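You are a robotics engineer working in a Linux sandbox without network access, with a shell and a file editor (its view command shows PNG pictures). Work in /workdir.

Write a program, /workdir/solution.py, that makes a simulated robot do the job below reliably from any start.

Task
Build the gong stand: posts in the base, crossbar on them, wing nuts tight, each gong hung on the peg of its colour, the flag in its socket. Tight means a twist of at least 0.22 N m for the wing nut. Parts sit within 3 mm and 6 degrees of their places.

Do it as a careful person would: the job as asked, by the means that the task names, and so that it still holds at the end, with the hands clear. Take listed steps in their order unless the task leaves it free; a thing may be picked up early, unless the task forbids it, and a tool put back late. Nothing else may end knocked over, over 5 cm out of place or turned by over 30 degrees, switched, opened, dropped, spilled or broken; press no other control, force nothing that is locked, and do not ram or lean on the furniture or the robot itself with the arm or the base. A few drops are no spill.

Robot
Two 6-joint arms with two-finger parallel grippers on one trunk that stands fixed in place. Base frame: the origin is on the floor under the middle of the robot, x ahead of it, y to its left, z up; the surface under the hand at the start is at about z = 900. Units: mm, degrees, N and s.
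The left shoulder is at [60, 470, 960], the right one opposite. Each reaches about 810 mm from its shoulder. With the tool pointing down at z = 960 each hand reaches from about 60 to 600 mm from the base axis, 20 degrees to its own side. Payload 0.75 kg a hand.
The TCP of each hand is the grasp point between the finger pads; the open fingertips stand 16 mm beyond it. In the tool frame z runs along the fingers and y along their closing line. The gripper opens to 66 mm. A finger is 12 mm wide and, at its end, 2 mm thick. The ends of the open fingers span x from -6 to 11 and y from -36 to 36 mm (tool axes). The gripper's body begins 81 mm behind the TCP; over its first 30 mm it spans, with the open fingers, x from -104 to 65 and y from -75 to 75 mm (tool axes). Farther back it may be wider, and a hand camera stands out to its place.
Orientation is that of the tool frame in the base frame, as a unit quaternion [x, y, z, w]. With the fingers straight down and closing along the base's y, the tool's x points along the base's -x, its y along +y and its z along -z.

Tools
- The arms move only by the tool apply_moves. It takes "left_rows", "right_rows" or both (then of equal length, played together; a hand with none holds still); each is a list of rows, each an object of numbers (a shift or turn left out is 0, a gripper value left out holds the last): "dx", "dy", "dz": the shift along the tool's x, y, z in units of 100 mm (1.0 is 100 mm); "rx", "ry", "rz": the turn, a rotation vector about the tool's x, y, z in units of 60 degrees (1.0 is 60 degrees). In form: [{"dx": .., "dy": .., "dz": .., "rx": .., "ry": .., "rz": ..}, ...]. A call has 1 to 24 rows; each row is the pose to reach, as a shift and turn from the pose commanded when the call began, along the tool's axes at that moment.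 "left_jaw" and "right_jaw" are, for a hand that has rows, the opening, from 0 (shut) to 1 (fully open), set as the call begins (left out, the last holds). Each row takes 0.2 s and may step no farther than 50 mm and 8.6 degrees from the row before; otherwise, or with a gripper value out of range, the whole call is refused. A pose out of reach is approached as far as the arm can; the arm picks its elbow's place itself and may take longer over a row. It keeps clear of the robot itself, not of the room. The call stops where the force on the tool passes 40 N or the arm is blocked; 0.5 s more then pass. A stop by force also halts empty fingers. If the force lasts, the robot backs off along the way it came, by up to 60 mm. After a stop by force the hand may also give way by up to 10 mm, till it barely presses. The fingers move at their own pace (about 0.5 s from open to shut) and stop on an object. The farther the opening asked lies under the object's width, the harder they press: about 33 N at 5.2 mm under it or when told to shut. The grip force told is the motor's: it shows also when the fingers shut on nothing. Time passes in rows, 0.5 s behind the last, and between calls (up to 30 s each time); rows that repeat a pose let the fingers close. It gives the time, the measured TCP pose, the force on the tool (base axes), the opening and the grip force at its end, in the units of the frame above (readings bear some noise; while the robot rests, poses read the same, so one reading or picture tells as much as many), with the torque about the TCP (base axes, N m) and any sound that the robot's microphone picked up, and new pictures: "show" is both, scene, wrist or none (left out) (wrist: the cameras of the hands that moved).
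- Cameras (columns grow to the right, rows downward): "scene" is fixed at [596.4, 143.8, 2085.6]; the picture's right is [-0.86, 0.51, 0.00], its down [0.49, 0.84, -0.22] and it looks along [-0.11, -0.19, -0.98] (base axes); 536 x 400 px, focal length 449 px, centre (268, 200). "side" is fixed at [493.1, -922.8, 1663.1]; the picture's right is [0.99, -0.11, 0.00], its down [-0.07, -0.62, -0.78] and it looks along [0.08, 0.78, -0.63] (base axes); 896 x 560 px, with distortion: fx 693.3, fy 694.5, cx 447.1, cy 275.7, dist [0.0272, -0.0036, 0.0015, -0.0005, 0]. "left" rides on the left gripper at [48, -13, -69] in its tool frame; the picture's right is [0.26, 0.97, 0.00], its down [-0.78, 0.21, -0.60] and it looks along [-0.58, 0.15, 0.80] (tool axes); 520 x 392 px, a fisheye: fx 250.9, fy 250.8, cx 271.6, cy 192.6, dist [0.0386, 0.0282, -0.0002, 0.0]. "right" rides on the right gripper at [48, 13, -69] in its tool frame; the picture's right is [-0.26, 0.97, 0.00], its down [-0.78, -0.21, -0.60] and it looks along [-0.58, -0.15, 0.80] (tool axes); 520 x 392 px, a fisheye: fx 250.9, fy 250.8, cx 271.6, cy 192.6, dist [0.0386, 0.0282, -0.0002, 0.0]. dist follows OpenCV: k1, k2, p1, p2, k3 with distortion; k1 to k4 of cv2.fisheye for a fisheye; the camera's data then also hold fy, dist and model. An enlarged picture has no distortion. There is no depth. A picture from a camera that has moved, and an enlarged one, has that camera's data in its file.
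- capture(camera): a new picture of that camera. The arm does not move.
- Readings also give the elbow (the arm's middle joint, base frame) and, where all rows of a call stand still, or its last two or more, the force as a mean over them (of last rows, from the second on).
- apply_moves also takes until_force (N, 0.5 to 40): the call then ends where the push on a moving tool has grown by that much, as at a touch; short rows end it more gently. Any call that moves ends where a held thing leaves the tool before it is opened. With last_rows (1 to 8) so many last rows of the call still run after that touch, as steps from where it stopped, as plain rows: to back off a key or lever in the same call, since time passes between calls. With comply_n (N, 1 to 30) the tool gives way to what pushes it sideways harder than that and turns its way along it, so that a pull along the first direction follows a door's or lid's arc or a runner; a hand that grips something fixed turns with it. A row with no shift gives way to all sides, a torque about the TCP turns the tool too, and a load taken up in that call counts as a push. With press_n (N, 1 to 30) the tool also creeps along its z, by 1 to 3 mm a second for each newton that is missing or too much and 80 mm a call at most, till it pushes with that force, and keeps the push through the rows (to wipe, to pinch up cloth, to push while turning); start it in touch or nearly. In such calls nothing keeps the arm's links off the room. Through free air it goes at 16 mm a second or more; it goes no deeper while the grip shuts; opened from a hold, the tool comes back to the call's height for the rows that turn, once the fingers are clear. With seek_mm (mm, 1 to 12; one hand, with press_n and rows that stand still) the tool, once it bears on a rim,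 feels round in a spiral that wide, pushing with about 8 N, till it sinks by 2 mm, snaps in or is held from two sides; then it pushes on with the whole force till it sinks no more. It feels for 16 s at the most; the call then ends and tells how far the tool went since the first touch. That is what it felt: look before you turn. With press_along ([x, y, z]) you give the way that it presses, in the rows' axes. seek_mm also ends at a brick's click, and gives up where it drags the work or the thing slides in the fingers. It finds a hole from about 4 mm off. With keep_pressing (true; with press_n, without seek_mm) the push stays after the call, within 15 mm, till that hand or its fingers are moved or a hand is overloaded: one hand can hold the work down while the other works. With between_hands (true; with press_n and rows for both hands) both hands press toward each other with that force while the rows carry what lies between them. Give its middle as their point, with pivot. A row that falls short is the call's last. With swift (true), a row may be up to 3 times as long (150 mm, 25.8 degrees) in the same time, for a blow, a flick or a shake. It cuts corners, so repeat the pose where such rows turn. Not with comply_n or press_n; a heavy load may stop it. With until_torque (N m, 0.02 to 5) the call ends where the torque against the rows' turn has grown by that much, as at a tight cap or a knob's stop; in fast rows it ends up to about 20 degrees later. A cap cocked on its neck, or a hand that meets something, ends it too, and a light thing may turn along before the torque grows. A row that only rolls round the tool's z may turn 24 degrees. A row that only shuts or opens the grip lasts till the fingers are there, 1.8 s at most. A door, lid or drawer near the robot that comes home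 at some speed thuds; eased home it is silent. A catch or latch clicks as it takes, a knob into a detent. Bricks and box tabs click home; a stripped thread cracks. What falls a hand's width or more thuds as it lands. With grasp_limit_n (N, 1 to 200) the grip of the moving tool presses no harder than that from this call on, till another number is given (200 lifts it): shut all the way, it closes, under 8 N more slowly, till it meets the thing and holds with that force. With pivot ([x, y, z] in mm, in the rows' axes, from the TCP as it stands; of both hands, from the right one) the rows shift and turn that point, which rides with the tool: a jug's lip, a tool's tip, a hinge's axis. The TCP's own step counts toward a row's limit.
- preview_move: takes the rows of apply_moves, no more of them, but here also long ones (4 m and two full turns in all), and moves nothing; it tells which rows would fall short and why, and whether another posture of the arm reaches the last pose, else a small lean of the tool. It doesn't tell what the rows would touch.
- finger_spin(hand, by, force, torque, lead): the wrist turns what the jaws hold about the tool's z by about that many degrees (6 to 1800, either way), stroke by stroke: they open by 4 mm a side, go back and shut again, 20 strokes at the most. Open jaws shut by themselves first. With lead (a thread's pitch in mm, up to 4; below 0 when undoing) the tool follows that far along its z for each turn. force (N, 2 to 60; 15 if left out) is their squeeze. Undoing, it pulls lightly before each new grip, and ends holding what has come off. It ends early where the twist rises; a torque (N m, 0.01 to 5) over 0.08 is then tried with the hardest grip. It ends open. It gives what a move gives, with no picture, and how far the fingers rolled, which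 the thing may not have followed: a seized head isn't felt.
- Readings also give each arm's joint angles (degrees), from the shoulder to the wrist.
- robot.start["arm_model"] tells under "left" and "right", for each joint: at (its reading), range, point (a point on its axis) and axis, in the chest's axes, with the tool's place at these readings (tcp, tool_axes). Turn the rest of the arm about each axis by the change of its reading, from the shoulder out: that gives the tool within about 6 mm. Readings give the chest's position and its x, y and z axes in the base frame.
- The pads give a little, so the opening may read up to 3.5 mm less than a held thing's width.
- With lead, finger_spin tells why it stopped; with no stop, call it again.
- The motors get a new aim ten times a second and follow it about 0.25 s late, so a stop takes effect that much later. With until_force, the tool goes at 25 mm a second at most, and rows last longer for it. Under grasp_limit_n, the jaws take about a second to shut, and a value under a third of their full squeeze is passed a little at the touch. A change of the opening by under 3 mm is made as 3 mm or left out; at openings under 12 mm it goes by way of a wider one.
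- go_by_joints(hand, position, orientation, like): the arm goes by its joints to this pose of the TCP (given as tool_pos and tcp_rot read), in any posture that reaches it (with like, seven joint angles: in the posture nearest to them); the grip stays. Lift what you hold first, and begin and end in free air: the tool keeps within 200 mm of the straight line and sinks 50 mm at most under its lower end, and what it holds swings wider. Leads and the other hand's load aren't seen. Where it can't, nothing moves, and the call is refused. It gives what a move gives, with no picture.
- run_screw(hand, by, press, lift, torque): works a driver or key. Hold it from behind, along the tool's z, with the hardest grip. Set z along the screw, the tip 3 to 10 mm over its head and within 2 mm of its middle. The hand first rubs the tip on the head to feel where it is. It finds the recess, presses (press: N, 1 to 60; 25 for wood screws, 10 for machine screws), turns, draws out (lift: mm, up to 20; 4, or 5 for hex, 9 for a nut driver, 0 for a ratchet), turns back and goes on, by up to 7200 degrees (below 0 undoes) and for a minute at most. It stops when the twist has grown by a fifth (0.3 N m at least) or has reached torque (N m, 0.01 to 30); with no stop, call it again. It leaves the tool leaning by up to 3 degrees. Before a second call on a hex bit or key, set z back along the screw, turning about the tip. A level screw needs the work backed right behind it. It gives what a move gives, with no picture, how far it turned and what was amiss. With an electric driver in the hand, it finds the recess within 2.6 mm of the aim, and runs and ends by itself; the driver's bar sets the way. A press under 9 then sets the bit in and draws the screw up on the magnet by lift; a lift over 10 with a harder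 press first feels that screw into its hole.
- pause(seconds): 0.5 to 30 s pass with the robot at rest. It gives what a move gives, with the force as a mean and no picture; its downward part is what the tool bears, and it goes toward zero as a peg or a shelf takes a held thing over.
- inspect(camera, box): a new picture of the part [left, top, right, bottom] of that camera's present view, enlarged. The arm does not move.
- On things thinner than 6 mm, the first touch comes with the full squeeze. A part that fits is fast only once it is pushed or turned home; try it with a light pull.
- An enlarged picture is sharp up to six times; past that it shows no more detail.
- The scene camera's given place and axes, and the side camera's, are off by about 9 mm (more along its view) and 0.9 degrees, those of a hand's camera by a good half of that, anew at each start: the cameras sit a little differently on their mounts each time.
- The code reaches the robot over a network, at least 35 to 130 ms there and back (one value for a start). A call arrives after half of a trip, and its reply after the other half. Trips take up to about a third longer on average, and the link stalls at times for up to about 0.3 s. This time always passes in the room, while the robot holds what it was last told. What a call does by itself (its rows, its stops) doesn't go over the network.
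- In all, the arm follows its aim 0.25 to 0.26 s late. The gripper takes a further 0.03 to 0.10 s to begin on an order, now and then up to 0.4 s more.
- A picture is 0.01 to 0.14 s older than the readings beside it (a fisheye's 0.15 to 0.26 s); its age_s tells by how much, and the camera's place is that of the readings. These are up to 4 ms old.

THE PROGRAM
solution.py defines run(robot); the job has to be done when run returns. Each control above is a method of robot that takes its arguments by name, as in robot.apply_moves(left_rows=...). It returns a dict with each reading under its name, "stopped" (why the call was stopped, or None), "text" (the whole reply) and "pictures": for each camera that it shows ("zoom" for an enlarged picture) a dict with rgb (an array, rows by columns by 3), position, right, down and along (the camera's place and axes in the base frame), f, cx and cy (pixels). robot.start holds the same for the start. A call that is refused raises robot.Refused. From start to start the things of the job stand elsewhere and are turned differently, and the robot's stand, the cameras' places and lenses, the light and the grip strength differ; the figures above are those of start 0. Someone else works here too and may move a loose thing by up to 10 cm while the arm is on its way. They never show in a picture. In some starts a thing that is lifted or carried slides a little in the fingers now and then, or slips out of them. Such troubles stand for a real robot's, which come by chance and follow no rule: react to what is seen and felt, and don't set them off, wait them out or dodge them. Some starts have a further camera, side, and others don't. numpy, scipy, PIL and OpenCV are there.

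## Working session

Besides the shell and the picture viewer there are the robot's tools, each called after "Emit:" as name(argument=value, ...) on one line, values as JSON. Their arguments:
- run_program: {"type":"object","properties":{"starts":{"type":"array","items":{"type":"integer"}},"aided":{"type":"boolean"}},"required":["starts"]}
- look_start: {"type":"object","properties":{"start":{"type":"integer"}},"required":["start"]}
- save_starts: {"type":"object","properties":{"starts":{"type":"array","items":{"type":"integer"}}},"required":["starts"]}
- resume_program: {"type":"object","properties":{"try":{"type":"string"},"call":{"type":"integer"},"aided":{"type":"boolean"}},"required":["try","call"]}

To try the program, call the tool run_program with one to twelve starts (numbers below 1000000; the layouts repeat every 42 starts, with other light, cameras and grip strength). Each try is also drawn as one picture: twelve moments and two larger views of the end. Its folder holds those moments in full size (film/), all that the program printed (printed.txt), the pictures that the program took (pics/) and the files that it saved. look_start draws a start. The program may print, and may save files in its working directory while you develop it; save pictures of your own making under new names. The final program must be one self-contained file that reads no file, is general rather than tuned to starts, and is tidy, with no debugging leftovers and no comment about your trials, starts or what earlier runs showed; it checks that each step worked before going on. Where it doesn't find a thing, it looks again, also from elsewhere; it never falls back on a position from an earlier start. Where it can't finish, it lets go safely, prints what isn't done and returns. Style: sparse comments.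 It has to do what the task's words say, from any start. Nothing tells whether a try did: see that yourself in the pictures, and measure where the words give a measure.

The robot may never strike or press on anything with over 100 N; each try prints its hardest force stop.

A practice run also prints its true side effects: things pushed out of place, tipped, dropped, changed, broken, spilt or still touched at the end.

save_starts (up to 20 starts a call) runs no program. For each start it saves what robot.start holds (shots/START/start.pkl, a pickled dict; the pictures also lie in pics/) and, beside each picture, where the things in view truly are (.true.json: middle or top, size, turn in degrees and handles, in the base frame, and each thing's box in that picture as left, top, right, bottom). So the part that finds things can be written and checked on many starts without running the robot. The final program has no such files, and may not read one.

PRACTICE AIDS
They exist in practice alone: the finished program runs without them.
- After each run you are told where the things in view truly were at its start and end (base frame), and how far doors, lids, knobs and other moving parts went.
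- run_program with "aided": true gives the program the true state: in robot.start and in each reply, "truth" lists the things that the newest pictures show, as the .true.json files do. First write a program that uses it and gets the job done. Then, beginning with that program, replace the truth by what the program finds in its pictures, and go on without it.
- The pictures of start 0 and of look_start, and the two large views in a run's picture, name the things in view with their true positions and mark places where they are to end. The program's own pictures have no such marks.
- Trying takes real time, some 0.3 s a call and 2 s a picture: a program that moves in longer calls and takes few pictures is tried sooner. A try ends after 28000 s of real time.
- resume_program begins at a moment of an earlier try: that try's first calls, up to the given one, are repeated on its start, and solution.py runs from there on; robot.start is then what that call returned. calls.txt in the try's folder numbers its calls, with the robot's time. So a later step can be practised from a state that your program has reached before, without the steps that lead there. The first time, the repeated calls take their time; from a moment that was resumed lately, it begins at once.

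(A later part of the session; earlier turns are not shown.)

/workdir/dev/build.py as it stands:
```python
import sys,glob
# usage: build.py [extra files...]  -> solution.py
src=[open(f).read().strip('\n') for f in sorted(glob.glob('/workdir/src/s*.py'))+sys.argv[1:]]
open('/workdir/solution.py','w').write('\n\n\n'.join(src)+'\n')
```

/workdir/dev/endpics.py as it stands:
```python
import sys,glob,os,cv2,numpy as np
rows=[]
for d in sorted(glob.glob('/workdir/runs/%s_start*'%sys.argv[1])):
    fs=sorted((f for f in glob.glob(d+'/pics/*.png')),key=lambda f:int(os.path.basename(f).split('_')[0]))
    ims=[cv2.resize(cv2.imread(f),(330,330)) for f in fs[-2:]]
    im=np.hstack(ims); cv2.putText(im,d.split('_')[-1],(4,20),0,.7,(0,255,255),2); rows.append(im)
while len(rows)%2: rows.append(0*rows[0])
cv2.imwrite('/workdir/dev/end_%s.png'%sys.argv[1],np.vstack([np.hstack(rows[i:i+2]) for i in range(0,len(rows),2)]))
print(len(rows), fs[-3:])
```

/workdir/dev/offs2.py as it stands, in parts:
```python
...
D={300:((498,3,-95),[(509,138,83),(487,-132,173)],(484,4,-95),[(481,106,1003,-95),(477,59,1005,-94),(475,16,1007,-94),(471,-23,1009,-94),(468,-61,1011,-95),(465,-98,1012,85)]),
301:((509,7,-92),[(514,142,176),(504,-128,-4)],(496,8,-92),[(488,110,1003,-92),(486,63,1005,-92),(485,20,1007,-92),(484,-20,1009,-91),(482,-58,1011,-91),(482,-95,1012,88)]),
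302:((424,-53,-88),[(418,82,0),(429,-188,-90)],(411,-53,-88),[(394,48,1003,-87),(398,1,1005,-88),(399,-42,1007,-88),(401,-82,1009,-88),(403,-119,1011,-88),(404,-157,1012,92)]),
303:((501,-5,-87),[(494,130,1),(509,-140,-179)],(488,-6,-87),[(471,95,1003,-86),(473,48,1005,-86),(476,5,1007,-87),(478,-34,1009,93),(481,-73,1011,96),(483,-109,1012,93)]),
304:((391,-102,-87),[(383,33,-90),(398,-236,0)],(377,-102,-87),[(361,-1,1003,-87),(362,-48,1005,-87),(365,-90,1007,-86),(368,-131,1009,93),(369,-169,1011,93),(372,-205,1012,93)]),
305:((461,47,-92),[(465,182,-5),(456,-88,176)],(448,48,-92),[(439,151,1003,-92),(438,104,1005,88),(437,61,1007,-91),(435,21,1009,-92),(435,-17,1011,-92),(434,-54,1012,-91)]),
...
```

Emit:
run_program(starts=[308,313,41,36])

```text
start 308: the program ran to its end; ended at 267 s after 135 calls; force stops 0; side effects: none; picture: runs/059_start308/film.png
truly, at the start (base frame, mm): gong stand base middle [563.0, 13.0, 917.0], turned -90.0 degrees; square post middle [530.0, -212.0, 974.0], turned -80.0 degrees; square post middle [539.0, -262.0, 974.0], turned -80.0 degrees; white gong middle [470.0, 316.0, 942.0], turned -98.0 degrees; yellow gong middle [538.0, 249.0, 940.0], turned -98.0 degrees; orange gong middle [553.0, 364.0, 938.0], turned -98.0 degrees; red gong middle [478.0, 374.0, 936.0], turned -98.0 degrees; green gong middle [545.0, 306.0, 935.0], turned -98.0 degrees; blue gong middle [462.0, 259.0, 933.0], turned -98.0 degrees; crossbar middle [448.0, 30.0, 914.0], turned 77.0 degrees; wind flag middle [550.0, -327.0, 942.0], turned -80.0 degrees; wing nut middle [625.0, -390.0, 908.0], turned 161.0 degrees; wing nut middle [430.0, -355.0, 908.0], turned -162.0 degrees; empty rifle magazine middle [675.0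, 685.0, 927.0], turned -78.0 degrees
truly, at the end (base frame, mm): gong stand base middle [563.0, 13.0, 917.0], turned -90.0 degrees; square post middle [530.0, -212.0, 974.0], turned -80.0 degrees; square post middle [539.0, -262.0, 974.0], turned -80.0 degrees; white gong middle [470.0, 316.0, 942.0], turned -98.0 degrees; yellow gong middle [538.0, 249.0, 940.0], turned -98.0 degrees; orange gong middle [553.0, 364.0, 938.0], turned -98.0 degrees; red gong middle [478.0, 374.0, 936.0], turned -98.0 degrees; green gong middle [545.0, 306.0, 935.0], turned -98.0 degrees; blue gong middle [462.0, 259.0, 933.0], turned -98.0 degrees; crossbar middle [448.0, 30.0, 914.0], turned 77.0 degrees; wind flag middle [550.0, -327.0, 942.0], turned -80.0 degrees; wing nut middle [625.0, -390.0, 908.0], turned 161.0 degrees; wing nut middle [430.0, -355.0, 908.0], turned -162.0 degrees; slotted gong holder middle [508.0, 311.0, 908.0], turned -98.0 degrees; hex key middle [675.0, 580.0, 902.0], turned -70.0 degrees
nuts [[433.0, -359.0, 908.0], [631.0, -395.0, 909.0]] t 220.8
again [434.0, -359.0, 908.0] t 256.2
calls 135 real 275

start 313: the program ran to its end; ended at 250 s after 131 calls; force stops 0; side effects: none; picture: runs/059_start313/film.png
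truly, at the start (base frame, mm): gong stand base middle [521.0, -100.0, 917.0], turned -86.0 degrees; square post middle [543.0, -328.0, 974.0], turned -111.0 degrees; square post middle [525.0, -375.0, 974.0], turned -111.0 degrees; white gong middle [439.0, 236.0, 942.0], turned -108.0 degrees; yellow gong middle [494.0, 158.0, 940.0], turned -108.0 degrees; orange gong middle [529.0, 268.0, 938.0], turned -108.0 degrees; red gong middle [457.0, 292.0, 936.0], turned -108.0 degrees; green gong middle [512.0, 213.0, 935.0], turned -108.0 degrees; blue gong middle [421.0, 181.0, 933.0], turned -108.0 degrees; crossbar middle [395.0, -83.0, 914.0], turned 97.0 degrees; wind flag middle [501.0, -437.0, 942.0], turned -111.0 degrees; wing nut middle [408.0, -422.0, 908.0], turned 128.0 degrees; wing nut middle [409.0, -339.0, 908.0], turned -27.0 degrees; empty rifle magazine middle [625.0, 585.0, 927.0], turned -78.0 degrees; hex key middle [625.0, 480.0, 902.0], turned -70.0 degrees; post holder middle [525.0, -375.0, 912.0], turned -111.0 degrees
truly, at the end (base frame, mm): gong stand base middle [521.0, -100.0, 917.0], turned -86.0 degrees; square post middle [543.0, -328.0, 974.0], turned -111.0 degrees; square post middle [525.0, -375.0, 974.0], turned -111.0 degrees; white gong middle [439.0, 236.0, 942.0], turned -108.0 degrees; yellow gong middle [494.0, 158.0, 940.0], turned -108.0 degrees; orange gong middle [529.0, 268.0, 938.0], turned -108.0 degrees; red gong middle [457.0, 292.0, 936.0], turned -108.0 degrees; green gong middle [512.0, 213.0, 935.0], turned -108.0 degrees; blue gong middle [421.0, 181.0, 933.0], turned -108.0 degrees; crossbar middle [395.0, -83.0, 914.0], turned 97.0 degrees; wind flag middle [501.0, -437.0, 942.0], turned -111.0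 degrees; wing nut middle [408.0, -422.0, 908.0], turned 128.0 degrees; wing nut middle [409.0, -339.0, 908.0], turned -27.0 degrees; post holder middle [525.0, -375.0, 912.0], turned -111.0 degrees; empty rifle magazine middle [625.0, 585.0, 927.0], turned -78.0 degrees; hex key middle [625.0, 480.0, 902.0], turned -70.0 degrees
nuts [[409.0, -426.0, 908.0], [410.0, -344.0, 908.0]] t 209.8
again [409.0, -425.0, 908.0] t 242.3
calls 131 real 261

start 41: the program ran to its end; ended at 288 s after 142 calls; force stops 0; side effects: none; picture: runs/059_start41/film.png
truly, at the start (base frame, mm): gong stand base middle [492.0, -21.0, 917.0], turned -95.0 degrees; square post middle [498.0, -229.0, 974.0], turned -115.0 degrees; square post middle [476.0, -274.0, 974.0], turned -115.0 degrees; white gong middle [463.0, 338.0, 942.0], turned -94.0 degrees; yellow gong middle [535.0, 275.0, 940.0], turned -94.0 degrees; orange gong middle [542.0, 391.0, 938.0], turned -94.0 degrees; red gong middle [467.0, 396.0, 936.0], turned -94.0 degrees; green gong middle [539.0, 333.0, 935.0], turned -94.0 degrees; blue gong middle [459.0, 280.0, 933.0], turned -94.0 degrees; crossbar middle [372.0, 23.0, 914.0], turned -89.0 degrees; wind flag middle [448.0, -335.0, 942.0], turned -115.0 degrees; wing nut middle [358.0, -228.0, 908.0], turned 38.0 degrees; wing nut middle [505.0, -405.0, 908.0], turned -23.0 degrees; slotted gong holder middle [501.0, 335.0, 908.0], turned -94.0 degrees; post holder middle [476.0, -274.0, 912.0], turned -115.0 degrees; wax tin lid middle [625.0, -120.0, 919.0], turned -90.0 degrees
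truly, at the end (base frame, mm): gong stand base middle [492.0, -21.0, 917.0], turned -95.0 degrees; square post middle [498.0, -229.0, 974.0], turned -115.0 degrees; square post middle [476.0, -274.0, 974.0], turned -115.0 degrees; white gong middle [463.0, 338.0, 942.0], turned -94.0 degrees; yellow gong middle [535.0, 275.0, 940.0], turned -94.0 degrees; orange gong middle [542.0, 391.0, 938.0], turned -94.0 degrees; red gong middle [467.0, 396.0, 936.0], turned -94.0 degrees; green gong middle [539.0, 333.0, 935.0], turned -94.0 degrees; blue gong middle [459.0, 280.0, 933.0], turned -94.0 degrees; crossbar middle [372.0, 23.0, 914.0], turned -89.0 degrees; wind flag middle [448.0, -335.0, 942.0], turned -115.0 degrees; wing nut middle [358.0, -228.0, 908.0], turned 38.0 degrees; wing nut middle [505.0, -405.0, 908.0], turned -23.0 degrees; slotted gong holder middle [501.0, 335.0, 908.0], turned -94.0 degrees; post holder middle [476.0, -274.0, 912.0], turned -115.0 degrees; hex key middle [625.0, 580.0, 902.0], turned -70.0 degrees
truly, parts that move: kitchen scale tare button slides from 0 (shut) to 2 (open) mm: -0 at the start, -0 to -0 on the way, -0 at the end
nuts [[355.0, -229.0, 908.0], [501.0, -407.0, 908.0]] t 245.7
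again [355.0, -230.0, 908.0] t 281.2
calls 142 real 314

start 36: the program ran to its end; ended at 289 s after 152 calls; force stops 0; side effects: none; picture: runs/059_start36/film.png
truly, at the start (base frame, mm): gong stand base middle [555.0, -55.0, 917.0], turned -93.0 degrees; square post middle [576.0, -270.0, 974.0], turned -97.0 degrees; square post middle [570.0, -320.0, 974.0], turned -97.0 degrees; white gong middle [501.0, 282.0, 942.0], turned -98.0 degrees; yellow gong middle [568.0, 214.0, 940.0], turned -98.0 degrees; orange gong middle [585.0, 328.0, 938.0], turned -98.0 degrees; red gong middle [509.0, 339.0, 936.0], turned -98.0 degrees; green gong middle [576.0, 271.0, 935.0], turned -98.0 degrees; blue gong middle [493.0, 225.0, 933.0], turned -98.0 degrees; crossbar middle [433.0, -72.0, 914.0], turned 85.0 degrees; wind flag middle [563.0, -386.0, 942.0], turned -97.0 degrees; wing nut middle [629.0, -428.0, 908.0], turned -172.0 degrees; wing nut middle [455.0, -275.0, 908.0], turned -107.0 degrees; empty rifle magazine middle [675.0, 635.0, 927.0], turned -78.0 degrees
truly, at the end (base frame, mm): gong stand base middle [555.0, -55.0, 917.0], turned -93.0 degrees; square post middle [576.0, -270.0, 974.0], turned -97.0 degrees; square post middle [570.0, -320.0, 974.0], turned -97.0 degrees; white gong middle [501.0, 282.0, 942.0], turned -98.0 degrees; yellow gong middle [568.0, 214.0, 940.0], turned -98.0 degrees; orange gong middle [585.0, 328.0, 938.0], turned -98.0 degrees; red gong middle [509.0, 339.0, 936.0], turned -98.0 degrees; green gong middle [576.0, 271.0, 935.0], turned -98.0 degrees; blue gong middle [493.0, 225.0, 933.0], turned -98.0 degrees; crossbar middle [433.0, -72.0, 914.0], turned 85.0 degrees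; wind flag middle [563.0, -386.0, 942.0], turned -97.0 degrees; wing nut middle [629.0, -428.0, 908.0], turned -172.0 degrees; wing nut middle [455.0, -275.0, 908.0], turned -107.0 degrees; post holder middle [570.0, -320.0, 912.0], turned -97.0 degrees; slotted gong holder middle [539.0, 277.0, 908.0], turned -98.0 degrees; empty rifle magazine middle [675.0, 635.0, 927.0], turned -78.0 degrees
truly, parts that move: top store unit drawer slides from 0 (shut) to 475 (open) mm: 0 at the start, 0 to 0 on the way, 0 at the end
nuts [[457.0, -281.0, 908.0], [631.0, -433.0, 909.0]] t 248.4
again [457.0, -280.0, 908.0] t 281.5
calls 152 real 319
```

```bash
cd /workdir/dev; python3 build.py; cd ..; for s in 308 313 41 36; do echo == $s; grep -h "find \(left\|right\)\|locate\|second_look\|HUNT\|TROUBLE" runs/057_start$s/log.txt | cut -c1-130 | tail -22; done
```

```text
== 308
== 313
== 41
== 36grep: runs/057_start308/log.txt: No such file or directory
grep: runs/057_start313/log.txt: No such file or directory
grep: runs/057_start41/log.txt: No such file or directory
grep: runs/057_start36/log.txt: No such file or directory
```

```bash
cd /workdir/dev; python3 build.py; python3 lint.py | head -4; cd ..; grep -c "log(\|pickle\|open(" solution.py; cp solution.py final_060.py; rm -rf src_bak_057; cp -r src src_bak_060
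```

```text
unused []
undefined set()
lines 3063 long []
over120 0
2
```

Emit:
run_program(starts=[350,330,316,317,318,319,320,321])

```text
start 350: the program ran to its end; ended at 1920 s after 1158 calls; force stops 0; side effects: none; picture: runs/060_start350/film.png
truly, at the start (base frame, mm): gong stand base middle [563.0, 12.0, 917.0], turned -90.0 degrees; square post middle [530.0, -212.0, 974.0], turned -80.0 degrees; square post middle [539.0, -262.0, 974.0], turned -80.0 degrees; white gong middle [470.0, 316.0, 942.0], turned -98.0 degrees; yellow gong middle [538.0, 249.0, 940.0], turned -98.0 degrees; orange gong middle [553.0, 364.0, 938.0], turned -98.0 degrees; red gong middle [478.0, 374.0, 936.0], turned -98.0 degrees; green gong middle [545.0, 306.0, 935.0], turned -98.0 degrees; blue gong middle [462.0, 259.0, 933.0], turned -98.0 degrees; crossbar middle [448.0, 30.0, 914.0], turned 77.0 degrees; wind flag middle [550.0, -327.0, 942.0], turned -80.0 degrees; wing nut middle [625.0, -390.0, 908.0], turned 161.0 degrees; wing nut middle [430.0, -355.0, 908.0], turned -162.0 degrees; empty rifle magazine middle [675.0, 685.0, 927.0], turned -78.0 degrees
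truly, at the end (base frame, mm): gong stand base middle [499.0, 4.0, 917.0], turned -90.0 degrees; square post middle [500.0, 140.0, 977.0], turned 87.0 degrees; square post middle [498.0, -131.0, 977.0], turned 177.0 degrees; white gong middle [475.0, 107.0, 1003.0], turned -90.0 degrees; yellow gong middle [474.0, 60.0, 1005.0], turned -90.0 degrees; orange gong middle [474.0, 17.0, 1007.0], turned -90.0 degrees; red gong middle [475.0, -23.0, 1009.0], turned -90.0 degrees; green gong middle [474.0, -61.0, 1011.0], turned 89.0 degrees; blue gong middle [475.0, -98.0, 1012.0], turned 89.0 degrees; crossbar middle [486.0, 5.0, 1034.0], turned -90.0 degrees; wind flag middle [498.0, -12.0, 1071.0], turned -90.0 degrees; wing nut middle [498.0, -131.0, 1045.0], turned 127.0 degrees; wing nut middle [500.0, 140.0, 1045.0], turned 69.0 degrees; slotted gong holder middle [506.0, 311.0, 908.0], turned -98.0 degrees; hex key middle [675.0, 580.0, 902.0], turned -70.0 degrees
The gong stand is built.

start 330: the program ran to its end; ended at 1891 s after 1143 calls; force stops 0; side effects: none; picture: runs/060_start330/film.png
truly, at the start (base frame, mm): gong stand base middle [555.0, -55.0, 917.0], turned -93.0 degrees; square post middle [576.0, -270.0, 974.0], turned -97.0 degrees; square post middle [570.0, -320.0, 974.0], turned -97.0 degrees; white gong middle [501.0, 282.0, 942.0], turned -98.0 degrees; yellow gong middle [568.0, 214.0, 940.0], turned -98.0 degrees; orange gong middle [585.0, 328.0, 938.0], turned -98.0 degrees; red gong middle [509.0, 339.0, 936.0], turned -98.0 degrees; green gong middle [576.0, 271.0, 935.0], turned -98.0 degrees; blue gong middle [493.0, 225.0, 933.0], turned -98.0 degrees; crossbar middle [433.0, -72.0,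 914.0], turned 85.0 degrees; wind flag middle [563.0, -386.0, 942.0], turned -97.0 degrees; wing nut middle [629.0, -428.0, 908.0], turned -172.0 degrees; wing nut middle [455.0, -275.0, 908.0], turned -107.0 degrees; empty rifle magazine middle [675.0, 635.0, 927.0], turned -78.0 degrees
truly, at the end (base frame, mm): gong stand base middle [492.0, -43.0, 917.0], turned -81.0 degrees; square post middle [470.0, 90.0, 977.0], turned 97.0 degrees; square post middle [514.0, -176.0, 977.0], turned -174.0 degrees; white gong middle [452.0, 54.0, 1003.0], turned -81.0 degrees; yellow gong middle [459.0, 8.0, 1005.0], turned -80.0 degrees; orange gong middle [466.0, -35.0, 1007.0], turned -81.0 degrees; red gong middle [473.0, -74.0, 1009.0], turned 99.0 degrees; green gong middle [480.0, -112.0, 1011.0], turned 99.0 degrees; blue gong middle [484.0, -149.0, 1012.0], turned 99.0 degrees; crossbar middle [479.0, -45.0, 1034.0], turned -81.0 degrees; wind flag middle [495.0, -58.0, 1071.0], turned -81.0 degrees; wing nut middle [514.0, -176.0, 1045.0], turned 169.0 degrees; wing nut middle [470.0, 90.0, 1045.0], turned 111.0 degrees; post holder middle [570.0, -320.0, 912.0], turned -97.0 degrees; slotted gong holder middle [538.0, 278.0, 908.0], turned -98.0 degrees; empty rifle magazine middle [675.0, 635.0, 927.0], turned -78.0 degrees
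truly, parts that move: kitchen scale tare button slides from 0 (shut) to 2 (open) mm: -0 at the start, -0 to -0 on the way, -0 at the end; top store unit drawer slides from 0 (shut) to 475 (open) mm: 0 at the start, 0 to 0 on the way, 0 at the end
The gong stand is built.

start 316: the program ran to its end; ended at 1795 s after 1023 calls; force stops 0; side effects: none; picture: runs/060_start316/film.png
truly, at the start (base frame, mm): gong stand base middle [452.0, 17.0, 917.0], turned -88.0 degrees; square post middle [469.0, -194.0, 974.0], turned -88.0 degrees; square post middle [471.0, -244.0, 974.0], turned -88.0 degrees; white gong middle [386.0, 309.0, 942.0], turned -104.0 degrees; yellow gong middle [446.0, 235.0, 940.0], turned -104.0 degrees; orange gong middle [474.0, 347.0, 938.0], turned -104.0 degrees; red gong middle [400.0, 365.0, 936.0], turned -104.0 degrees; green gong middle [460.0, 291.0, 935.0], turned -104.0 degrees; blue gong middle [372.0, 253.0, 933.0], turned -104.0 degrees; crossbar middle [362.0, -10.0, 914.0], turned -89.0 degrees; wind flag middle [473.0, -311.0, 942.0], turned -88.0 degrees; wing nut middle [383.0, -224.0, 908.0], turned -54.0 degrees; wing nut middle [331.0, -327.0, 908.0], turned 83.0 degrees; slotted gong holder middle [423.0, 300.0, 908.0], turned -104.0 degrees; post holder middle [471.0, -244.0, 912.0], turned -88.0 degrees; wax tin lid middle [575.0, -120.0, 919.0], turned -90.0 degrees
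truly, at the end (base frame, mm): gong stand base middle [451.0, 17.0, 917.0], turned -89.0 degrees; square post middle [448.0, 152.0, 977.0], turned -1.0 degrees; square post middle [454.0, -118.0, 977.0], turned 178.0 degrees; white gong middle [424.0, 119.0, 1003.0], turned -88.0 degrees; yellow gong middle [426.0, 72.0, 1005.0], turned -89.0 degrees; orange gong middle [427.0, 29.0, 1007.0], turned -89.0 degrees; red gong middle [429.0, -11.0, 1009.0], turned -88.0 degrees; green gong middle [429.0, -49.0, 1011.0], turned -89.0 degrees; blue gong middle [430.0, -86.0, 1012.0], turned -89.0 degrees; crossbar middle [438.0, 17.0, 1034.0], turned -89.0 degrees; wind flag middle [450.0, 2.0, 1071.0], turned -93.0 degrees; wing nut middle [448.0, 152.0, 1045.0], turned 104.0 degrees; wing nut middle [454.0, -118.0, 1045.0], turned 148.0 degrees; hex key middle [575.0, 580.0, 902.0], turned -70.0 degrees; slotted gong holder middle [421.0, 301.0, 908.0], turned -104.0 degrees; empty rifle magazine middle [575.0, 685.0, 927.0], turned -78.0 degrees
The gong stand is built.

start 317: the program ran to its end; ended at 1695 s after 1003 calls; force stops 0; side effects: none; picture: runs/060_start317/film.png
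truly, at the start (base frame, mm): gong stand base middle [503.0, 23.0, 917.0], turned -97.0 degrees; square post middle [499.0, -176.0, 974.0], turned -85.0 degrees; square post middle [503.0, -226.0, 974.0], turned -85.0 degrees; white gong middle [464.0, 283.0, 942.0], turned -90.0 degrees; yellow gong middle [540.0, 225.0, 940.0], turned -90.0 degrees; orange gong middle [540.0, 341.0, 938.0], turned -90.0 degrees; red gong middle [464.0, 341.0, 936.0], turned -90.0 degrees; green gong middle [540.0, 283.0, 935.0], turned -90.0 degrees; blue gong middle [464.0, 225.0, 933.0], turned -90.0 degrees; crossbar middle [378.0, 7.0, 914.0], turned -86.0 degrees; wind flag middle [509.0, -293.0, 942.0], turned -85.0 degrees; wing nut middle [432.0, -228.0, 908.0], turned 127.0 degrees; wing nut middle [398.0, -328.0, 908.0], turned 162.0 degrees; slotted gong holder middle [502.0, 283.0, 908.0], turned -90.0 degrees; post holder middle [503.0, -226.0, 912.0], turned -85.0 degrees; wax tin lid middle [625.0, -120.0, 919.0], turned -90.0 degrees
truly, at the end (base frame, mm): gong stand base middle [502.0, 22.0, 917.0], turned -97.0 degrees; square post middle [519.0, 156.0, 977.0], turned -10.0 degrees; square post middle [485.0, -113.0, 977.0], turned -99.0 degrees; white gong middle [489.0, 126.0, 1003.0], turned -97.0 degrees; yellow gong middle [484.0, 79.0, 1005.0], turned -97.0 degrees; orange gong middle [480.0, 36.0, 1007.0], turned -97.0 degrees; red gong middle [473.0, -3.0, 1009.0], turned -97.0 degrees; green gong middle [469.0, -41.0, 1011.0], turned -97.0 degrees; blue gong middle [464.0, -77.0, 1012.0], turned -97.0 degrees; crossbar middle [489.0, 23.0, 1034.0], turned -97.0 degrees; wind flag middle [517.0, 20.0, 1071.0], turned -7.0 degrees; wing nut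 middle [519.0, 156.0, 1045.0], turned 92.0 degrees; wing nut middle [485.0, -113.0, 1045.0], turned 147.0 degrees; hex key middle [625.0, 580.0, 902.0], turned -70.0 degrees; empty rifle magazine middle [625.0, 685.0, 927.0], turned -78.0 degrees; slotted gong holder middle [502.0, 283.0, 908.0], turned -90.0 degrees
truly, parts that move: top store unit drawer slides from 0 (shut) to 475 (open) mm: 0 at the start, 0 to 0 on the way, 0 at the end
The gong stand is built.

start 318: the program ran to its end; ended at 1814 s after 1059 calls; force stops 0; side effects: none; picture: runs/060_start318/film.png
truly, at the start (base frame, mm): gong stand base middle [526.0, -98.0, 917.0], turned -88.0 degrees; square post middle [512.0, -306.0, 974.0], turned -101.0 degrees; square post middle [502.0, -355.0, 974.0], turned -101.0 degrees; white gong middle [388.0, 216.0, 942.0], turned -88.0 degrees; yellow gong middle [466.0, 161.0, 940.0], turned -88.0 degrees; orange gong middle [462.0, 277.0, 938.0], turned -88.0 degrees; red gong middle [386.0, 274.0, 936.0], turned -88.0 degrees; green gong middle [464.0, 219.0, 935.0], turned -88.0 degrees; blue gong middle [390.0, 158.0, 933.0], turned -88.0 degrees; crossbar middle [400.0, -201.0, 914.0], turned 82.0 degrees; wind flag middle [489.0, -420.0, 942.0], turned -101.0 degrees; wing nut middle [384.0, -415.0, 908.0], turned -137.0 degrees; wing nut middle [397.0, -479.0, 908.0], turned -27.0 degrees; slotted gong holder middle [426.0, 217.0, 908.0], turned -88.0 degrees; post holder middle [502.0, -355.0, 912.0], turned -101.0 degrees; wax tin lid middle [625.0, -220.0, 919.0], turned -90.0 degrees
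truly, at the end (base frame, mm): gong stand base middle [475.0, -81.0, 917.0], turned -71.0 degrees; square post middle [430.0, 46.0, 977.0], turned 17.0 degrees; square post middle [520.0, -209.0, 977.0], turned -73.0 degrees; white gong middle [418.0, 7.0, 1003.0], turned -70.0 degrees; yellow gong middle [433.0, -38.0, 1005.0], turned 109.0 degrees; orange gong middle [448.0, -78.0, 1007.0], turned 111.0 degrees; red gong middle [461.0, -116.0, 1009.0], turned 109.0 degrees; green gong middle [474.0, -152.0, 1011.0], turned 109.0 degrees; blue gong middle [486.0, -186.0, 1012.0], turned 109.0 degrees; crossbar middle [462.0, -86.0, 1034.0], turned -70.0 degrees; wind flag middle [480.0, -95.0, 1071.0], turned -70.0 degrees; wing nut middle [430.0, 46.0, 1045.0], turned 107.0 degrees; wing nut middle [520.0, -209.0, 1045.0], turned 153.0 degrees; post holder middle [502.0, -355.0, 912.0], turned -101.0 degrees; empty rifle magazine middle [625.0, 585.0, 927.0], turned -78.0 degrees; hex key middle [625.0, 480.0, 902.0], turned -70.0 degrees
truly, parts that move: kitchen scale tare button slides from 0 (shut) to 2 (open) mm: -0 at the start, -0 to -0 on the way, -0 at the end
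The gong stand is built.

start 319: the program ran to its end; ended at 1645 s after 961 calls; force stops 0; side effects: none; picture: runs/060_start319/film.png
truly, at the start (base frame, mm): gong stand base middle [498.0, -81.0, 917.0], turned -95.0 degrees; square post middle [506.0, -360.0, 974.0], turned -121.0 degrees; square post middle [481.0, -403.0, 974.0], turned -121.0 degrees; white gong middle [410.0, 219.0, 942.0], turned -110.0 degrees; yellow gong middle [462.0, 139.0, 940.0], turned -110.0 degrees; orange gong middle [502.0, 247.0, 938.0], turned -110.0 degrees; red gong middle [430.0, 274.0, 936.0], turned -110.0 degrees; green gong middle [482.0, 193.0, 935.0], turned -110.0 degrees; blue gong middle [391.0, 165.0, 933.0], turned -110.0 degrees; crossbar middle [399.0, -152.0, 914.0], turned -91.0 degrees; wind flag middle [446.0, -460.0, 942.0], turned -121.0 degrees; wing nut middle [543.0, -270.0, 908.0], turned -102.0 degrees; wing nut middle [581.0, -452.0, 908.0], turned -41.0 degrees; slotted gong holder middle [446.0, 206.0, 908.0], turned -110.0 degrees; post holder middle [481.0, -403.0, 912.0], turned -121.0 degrees; rifle scope middle [675.0, 42.0, 929.0], turned -88.0 degrees
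truly, at the end (base frame, mm): gong stand base middle [452.0, -83.0, 917.0], turned -78.0 degrees; square post middle [423.0, 49.0, 977.0], turned 10.0 degrees; square post middle [481.0, -215.0, 977.0], turned -81.0 degrees; white gong middle [406.0, 12.0, 1003.0], turned -77.0 degrees; yellow gong middle [416.0, -34.0, 1005.0], turned -77.0 degrees; orange gong middle [425.0, -76.0, 1007.0], turned -77.0 degrees; red gong middle [434.0, -115.0, 1009.0], turned 102.0 degrees; green gong middle [442.0, -153.0, 1011.0], turned -78.0 degrees; blue gong middle [451.0, -189.0, 1012.0], turned 103.0 degrees; crossbar middle [439.0, -86.0, 1034.0], turned -77.0 degrees; wind flag middle [455.0, -98.0, 1071.0], turned -78.0 degrees; wing nut middle [423.0, 49.0, 1045.0], turned 96.0 degrees; wing nut middle [481.0, -215.0, 1045.0], turned 172.0 degrees; post holder middle [480.0, -403.0, 912.0], turned -121.0 degrees; empty rifle magazine middle [625.0, 585.0, 927.0], turned -78.0 degrees; hex key middle [625.0, 480.0, 902.0], turned -70.0 degrees
truly, parts that move: top store unit drawer slides from 0 (shut) to 475 (open) mm: 0 at the start, 0 to 0 on the way, 0 at the end
The gong stand is built.

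start 320: the program ran to its end; ended at 1677 s after 948 calls; force stops 0; side effects: none; picture: runs/060_start320/film.png
truly, at the start (base frame, mm): gong stand base middle [444.0, -58.0, 917.0], turned -84.0 degrees; square post middle [476.0, -295.0, 974.0], turned -73.0 degrees; square post middle [491.0, -343.0, 974.0], turned -73.0 degrees; white gong middle [403.0, 274.0, 942.0], turned -82.0 degrees; yellow gong middle [486.0, 227.0, 940.0], turned -82.0 degrees; orange gong middle [470.0, 342.0, 938.0], turned -82.0 degrees; red gong middle [394.0, 331.0, 936.0], turned -82.0 degrees; green gong middle [478.0, 284.0, 935.0], turned -82.0 degrees; blue gong middle [411.0, 216.0, 933.0], turned -82.0 degrees; crossbar middle [324.0, -65.0, 914.0], turned -91.0 degrees; wind flag middle [510.0, -407.0, 942.0], turned -73.0 degrees; wing nut middle [373.0, -257.0, 908.0], turned 166.0 degrees; wing nut middle [379.0, -363.0, 908.0], turned 109.0 degrees; slotted gong holder middle [440.0, 279.0, 908.0], turned -82.0 degrees; wax tin lid middle [575.0, -170.0, 919.0], turned -90.0 degrees; post holder middle [491.0, -343.0, 912.0], turned -73.0 degrees
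truly, at the end (base frame, mm): gong stand base middle [444.0, -59.0, 917.0], turned -84.0 degrees; square post middle [431.0, 76.0, 977.0], turned 93.0 degrees; square post middle [457.0, -193.0, 977.0], turned 93.0 degrees; white gong middle [410.0, 41.0, 1003.0], turned -84.0 degrees; yellow gong middle [414.0, -6.0, 1005.0], turned -84.0 degrees; orange gong middle [419.0, -48.0, 1007.0], turned -84.0 degrees; red gong middle [422.0, -88.0, 1009.0], turned 95.0 degrees; green gong middle [425.0, -126.0, 1011.0], turned 95.0 degrees; blue gong middle [430.0, -163.0, 1012.0], turned 95.0 degrees; crossbar middle [431.0, -59.0, 1034.0], turned -84.0 degrees; wind flag middle [445.0, -73.0, 1071.0], turned -85.0 degrees; wing nut middle [430.0, 76.0, 1045.0], turned 93.0 degrees; wing nut middle [457.0, -193.0, 1045.0], turned 151.0 degrees; empty rifle magazine middle [575.0, 635.0, 927.0], turned -78.0 degrees; hex key middle [575.0, 530.0, 902.0], turned -70.0 degrees; post holder middle [491.0, -344.0, 912.0], turned -73.0 degrees
truly, parts that move: kitchen scale tare button slides from 0 (shut) to 2 (open) mm: -0 at the start, -0 to -0 on the way, -0 at the end
The gong stand is built.

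start 321: the program ran to its end; ended at 1716 s after 1034 calls; force stops 0; side effects: none; picture: runs/060_start321/film.png
truly, at the start (base frame, mm): gong stand base middle [521.0, -43.0, 917.0], turned -88.0 degrees; square post middle [487.0, -294.0, 974.0], turned -83.0 degrees; square post middle [493.0, -343.0, 974.0], turned -83.0 degrees; white gong middle [420.0, 282.0, 942.0], turned -102.0 degrees; yellow gong middle [483.0, 210.0, 940.0], turned -102.0 degrees; orange gong middle [506.0, 324.0, 938.0], turned -102.0 degrees; red gong middle [432.0, 339.0, 936.0], turned -102.0 degrees; green gong middle [495.0, 267.0, 935.0], turned -102.0 degrees; blue gong middle [408.0, 225.0, 933.0], turned -102.0 degrees; crossbar middle [398.0, -93.0, 914.0], turned -87.0 degrees; wind flag middle [501.0, -410.0, 942.0], turned -83.0 degrees; wing nut middle [398.0, -280.0, 908.0], turned -43.0 degrees; wing nut middle [371.0, -426.0, 908.0], turned 177.0 degrees; slotted gong holder middle [457.0, 274.0, 908.0], turned -102.0 degrees; post holder middle [493.0, -343.0, 912.0], turned -83.0 degrees
truly, at the end (base frame, mm): gong stand base middle [494.0, -43.0, 917.0], turned -79.0 degrees; square post middle [467.0, 89.0, 977.0], turned 9.0 degrees; square post middle [521.0, -175.0, 977.0], turned -81.0 degrees; white gong middle [449.0, 52.0, 1003.0], turned -78.0 degrees; yellow gong middle [459.0, 6.0, 1005.0], turned -78.0 degrees; orange gong middle [467.0, -36.0, 1007.0], turned 102.0 degrees; red gong middle [475.0, -75.0, 1009.0], turned 102.0 degrees; green gong middle [483.0, -112.0, 1011.0], turned 101.0 degrees; blue gong middle [490.0, -148.0, 1012.0], turned 102.0 degrees; crossbar middle [481.0, -45.0, 1034.0], turned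 -78.0 degrees; wind flag middle [496.0, -60.0, 1070.0], turned -79.0 degrees; wing nut middle [467.0, 89.0, 1045.0], turned 113.0 degrees; wing nut middle [521.0, -176.0, 1045.0], turned 160.0 degrees; post holder middle [492.0, -344.0, 912.0], turned -83.0 degrees; slotted gong holder middle [457.0, 274.0, 908.0], turned -101.0 degrees; empty rifle magazine middle [625.0, 635.0, 927.0], turned -78.0 degrees
truly, parts that move: kitchen scale tare button slides from 0 (shut) to 2 (open) mm: -0 at the start, -0 to -0 on the way, -0 at the end; top store unit drawer slides from 0 (shut) to 475 (open) mm: 0 at the start, 0 to 0 on the way, 0 at the end
The gong stand is built.
```

```bash
cd /workdir; cmp solution.py final_060.py && echo same; grep -n "log(\|pickle\|open(" solution.py | cut -c1-140; cd dev; export OMP_NUM_THREADS=1 OPENBLAS_NUM_THREADS=1 PYTHONPATH=.:$PYTHONPATH; cat > offs_more.py <<'E'
D.update({350:((499,4,-90),[(500,140,87),(498,-131,177)],(486,5,-90),[(475,107,1003,-90),(474,60,1005,-90),(474,17,1007,-90),(475,-23,1009,-90),(474,-61,1011,89),(475,-98,1012,89)]),
330:((492,-43,-81),[(470,90,97),(514,-176,-174)],(479,-45,-81),[(452,54,1003,-81),(459,8,1005,-80),(466,-35,1007,-81),(473,-74,1009,99),(480,-112,1011,99),(484,-149,1012,99)]),
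316:((451,17,-89),[(448,152,-1),(454,-118,178)],(438,17,-89),[(424,119,1003,-88),(426,72,1005,-89),(427,29,1007,-89),(429,-11,1009,-88),(429,-49,1011,-89),(430,-86,1012,-89)]),
317:((502,22,-97),[(519,156,-10),(485,-113,-99)],(489,23,-97),[(489,126,1003,-97),(484,79,1005,-97),(480,36,1007,-97),(473,-3,1009,-97),(469,-41,1011,-97),(464,-77,1012,-97)]),
318:((475,-81,-71),[(430,46,17),(520,-209,-73)],(462,-86,-70),[(418,7,1003,-70),(433,-38,1005,109),(448,-78,1007,111),(461,-116,1009,109),(474,-152,1011,109),(486,-186,1012,109)]),
319:((452,-83,-78),[(423,49,10),(481,-215,-81)],(439,-86,-77),[(406,12,1003,-77),(416,-34,1005,-77),(425,-76,1007,-77),(434,-115,1009,102),(442,-153,1011,-78),(451,-189,1012,103)]),
320:((444,-59,-84),[(431,76,93),(457,-193,93)],(431,-59,-84),[(410,41,1003,-84),(414,-6,1005,-84),(419,-48,1007,-84),(422,-88,1009,95),(425,-126,1011,95),(430,-163,1012,95)]),
321:((494,-43,-79),[(467,89,9),(521,-175,-81)],(481,-45,-78),[(449,52,1003,-78),(459,6,1005,-78),(467,-36,1007,102),(475,-75,1009,102),(483,-112,1011,101),(490,-148,1012,102)])})
E
python3 offs2.py 316; python3 endpics.py 060
```

```text
same
1618:        steep = np.linalg.norm([cv2.Sobel(np.log(image + 20), cv2.CV_32F, *d, scale=1 / 8) for d in ((1, 0), (0, 1))],
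1641:        step = np.abs(cv2.blur(np.log((self.ratio + .2) / (old + .2)), (5, 5))).max(2)
350 bar [-1.  0.] post yaw [-3, -3] along peg [ 1.  0.  0.  1. -0.  1.] x [0. 0. 0. 0. 0. 0.] dz [0 0 0 0 0 0] yaw [ 0  0  0  0 -1 -1]
330 bar [-0.1 -0.2] post yaw [-2, -3] along peg [0.8 0.5 0.7 1.5 2.5 0.7] x [-0. -0.  0. -0.  0.  1.] dz [0 0 0 0 0 0] yaw [0 1 0 0 0 0]
316 bar [-0.2  0. ] post yaw [-2, -3] along peg [-0.2  1.   1.2  2.5  1.8  2.2] x [-0. -0. -0. -0. -0. -0.] dz [0 0 0 0 0 0] yaw [1 0 0 1 0 0]
317 bar [ 0.6 -0. ] post yaw [-3, -2] along peg [-0.6  0.2  1.5 -0.7 -0.1 -0.6] x [-0.  0.  0. -0. -0. -1.] dz [0 0 0 0 0 0] yaw [0 0 0 0 0 0]
318 bar [ 0.3 -0.9] post yaw [-2, -2] along peg [2.5 1.2 1.6 0.8 0.7 0.4] x [-0. -0. -0. -0.  0. -1.] dz [0 0 0 0 0 0] yaw [ 0 -1  1 -1 -1 -1]
319 bar [-0.  -0.3] post yaw [-2, -3] along peg [ 1.9  1.3  0.6  0.6 -0.1  0.5] x [-1. -1. -1. -1. -0.  0.] dz [0 0 0 0 0 0] yaw [ 0  0  0 -1 -1  0]
320 bar [-1.4  0.1] post yaw [-3, -3] along peg [ 1.6  0.6  1.2  0.  -1.   0.1] x [ 0.  1. -0. -0.  0.  0.] dz [0 0 0 0 0 0] yaw [ 0  0  0 -1 -1 -1]
321 bar [-0.7 -0.1] post yaw [-2, -2] along peg [ 0.9  1.1  0.2 -0.1  0.  -0.6] x [ 0.  1.  0.  0. -0. -0.] dz [0 0 0 0 0 0] yaw [ 0  0  0  0 -1  0]
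8 ['/workdir/runs/060_start350/pics/1211_zoom.png', '/workdir/runs/060_start350/pics/1213_zoom.png', '/workdir/runs/060_start350/pics/1216_zoom.png']
```

```bash
cd /workdir; cmp solution.py final_060.py && echo same; wc -l solution.py; cat dev/offs_more.py | tail -20; cat dev/offs2.py | head -60
```

```text
same
3062 solution.py
D.update({350:((499,4,-90),[(500,140,87),(498,-131,177)],(486,5,-90),[(475,107,1003,-90),(474,60,1005,-90),(474,17,1007,-90),(475,-23,1009,-90),(474,-61,1011,89),(475,-98,1012,89)]),
330:((492,-43,-81),[(470,90,97),(514,-176,-174)],(479,-45,-81),[(452,54,1003,-81),(459,8,1005,-80),(466,-35,1007,-81),(473,-74,1009,99),(480,-112,1011,99),(484,-149,1012,99)]),
316:((451,17,-89),[(448,152,-1),(454,-118,178)],(438,17,-89),[(424,119,1003,-88),(426,72,1005,-89),(427,29,1007,-89),(429,-11,1009,-88),(429,-49,1011,-89),(430,-86,1012,-89)]),
317:((502,22,-97),[(519,156,-10),(485,-113,-99)],(489,23,-97),[(489,126,1003,-97),(484,79,1005,-97),(480,36,1007,-97),(473,-3,1009,-97),(469,-41,1011,-97),(464,-77,1012,-97)]),
318:((475,-81,-71),[(430,46,17),(520,-209,-73)],(462,-86,-70),[(418,7,1003,-70),(433,-38,1005,109),(448,-78,1007,111),(461,-116,1009,109),(474,-152,1011,109),(486,-186,1012,109)]),
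319:((452,-83,-78),[(423,49,10),(481,-215,-81)],(439,-86,-77),[(406,12,1003,-77),(416,-34,1005,-77),(425,-76,1007,-77),(434,-115,1009,102),(442,-153,1011,-78),(451,-189,1012,103)]),
320:((444,-59,-84),[(431,76,93),(457,-193,93)],(431,-59,-84),[(410,41,1003,-84),(414,-6,1005,-84),(419,-48,1007,-84),(422,-88,1009,95),(425,-126,1011,95),(430,-163,1012,95)]),
321:((494,-43,-79),[(467,89,9),(521,-175,-81)],(481,-45,-78),[(449,52,1003,-78),(459,6,1005,-78),(467,-36,1007,102),(475,-75,1009,102),(483,-112,1011,101),(490,-148,1012,102)])})
import numpy as np,sys
# base(x,y,yaw) posts[(x,y,yaw)] bar(x,y,yaw) gongs w,y,o,r,g,b (x,y,z,yaw)
D={300:((498,3,-95),[(509,138,83),(487,-132,173)],(484,4,-95),[(481,106,1003,-95),(477,59,1005,-94),(475,16,1007,-94),(471,-23,1009,-94),(468,-61,1011,-95),(465,-98,1012,85)]),
301:((509,7,-92),[(514,142,176),(504,-128,-4)],(496,8,-92),[(488,110,1003,-92),(486,63,1005,-92),(485,20,1007,-92),(484,-20,1009,-91),(482,-58,1011,-91),(482,-95,1012,88)]),
302:((424,-53,-88),[(418,82,0),(429,-188,-90)],(411,-53,-88),[(394,48,1003,-87),(398,1,1005,-88),(399,-42,1007,-88),(401,-82,1009,-88),(403,-119,1011,-88),(404,-157,1012,92)]),
303:((501,-5,-87),[(494,130,1),(509,-140,-179)],(488,-6,-87),[(471,95,1003,-86),(473,48,1005,-86),(476,5,1007,-87),(478,-34,1009,93),(481,-73,1011,96),(483,-109,1012,93)]),
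304:((391,-102,-87),[(383,33,-90),(398,-236,0)],(377,-102,-87),[(361,-1,1003,-87),(362,-48,1005,-87),(365,-90,1007,-86),(368,-131,1009,93),(369,-169,1011,93),(372,-205,1012,93)]),
305:((461,47,-92),[(465,182,-5),(456,-88,176)],(448,48,-92),[(439,151,1003,-92),(438,104,1005,88),(437,61,1007,-91),(435,21,1009,-92),(435,-17,1011,-92),(434,-54,1012,-91)]),
306:((443,14,-89),[(440,149,-2),(446,-121,-92)],(430,15,-89),[(417,117,1003,-88),(417,69,1005,-89),(419,27,1007,-88),(420,-14,1009,-89),(420,-51,1011,-88),(422,-88,1012,91)])}
import os
if os.path.exists('offs_more.py'): exec(open('offs_more.py').read())
for s,(b,ps,c,g) in D.items():
    if len(sys.argv)>1 and s<int(sys.argv[1]): continue
    a=np.radians(c[2]); R=np.array([[np.cos(a),np.sin(a)],[-np.sin(a),np.cos(a)]]); g=np.array(g)
    p=(g[:,:2]-c[:2])@R.T
    print(s,'bar',(R@(np.subtract(c[:2],b[:2]))+(0,13)).round(1),'post yaw',[(q[2]-b[2]+45)%90-45 for q in ps],'along peg',(p[:,1]+12).round(1),'x',(p[:,0]-(-102,-55,-12,28,66,103)).round(),'dz',g[:,2]-(1003,1005,1007,1009,1011,1012),'yaw',(g[:,3]-c[2]+90)%180-90)
```

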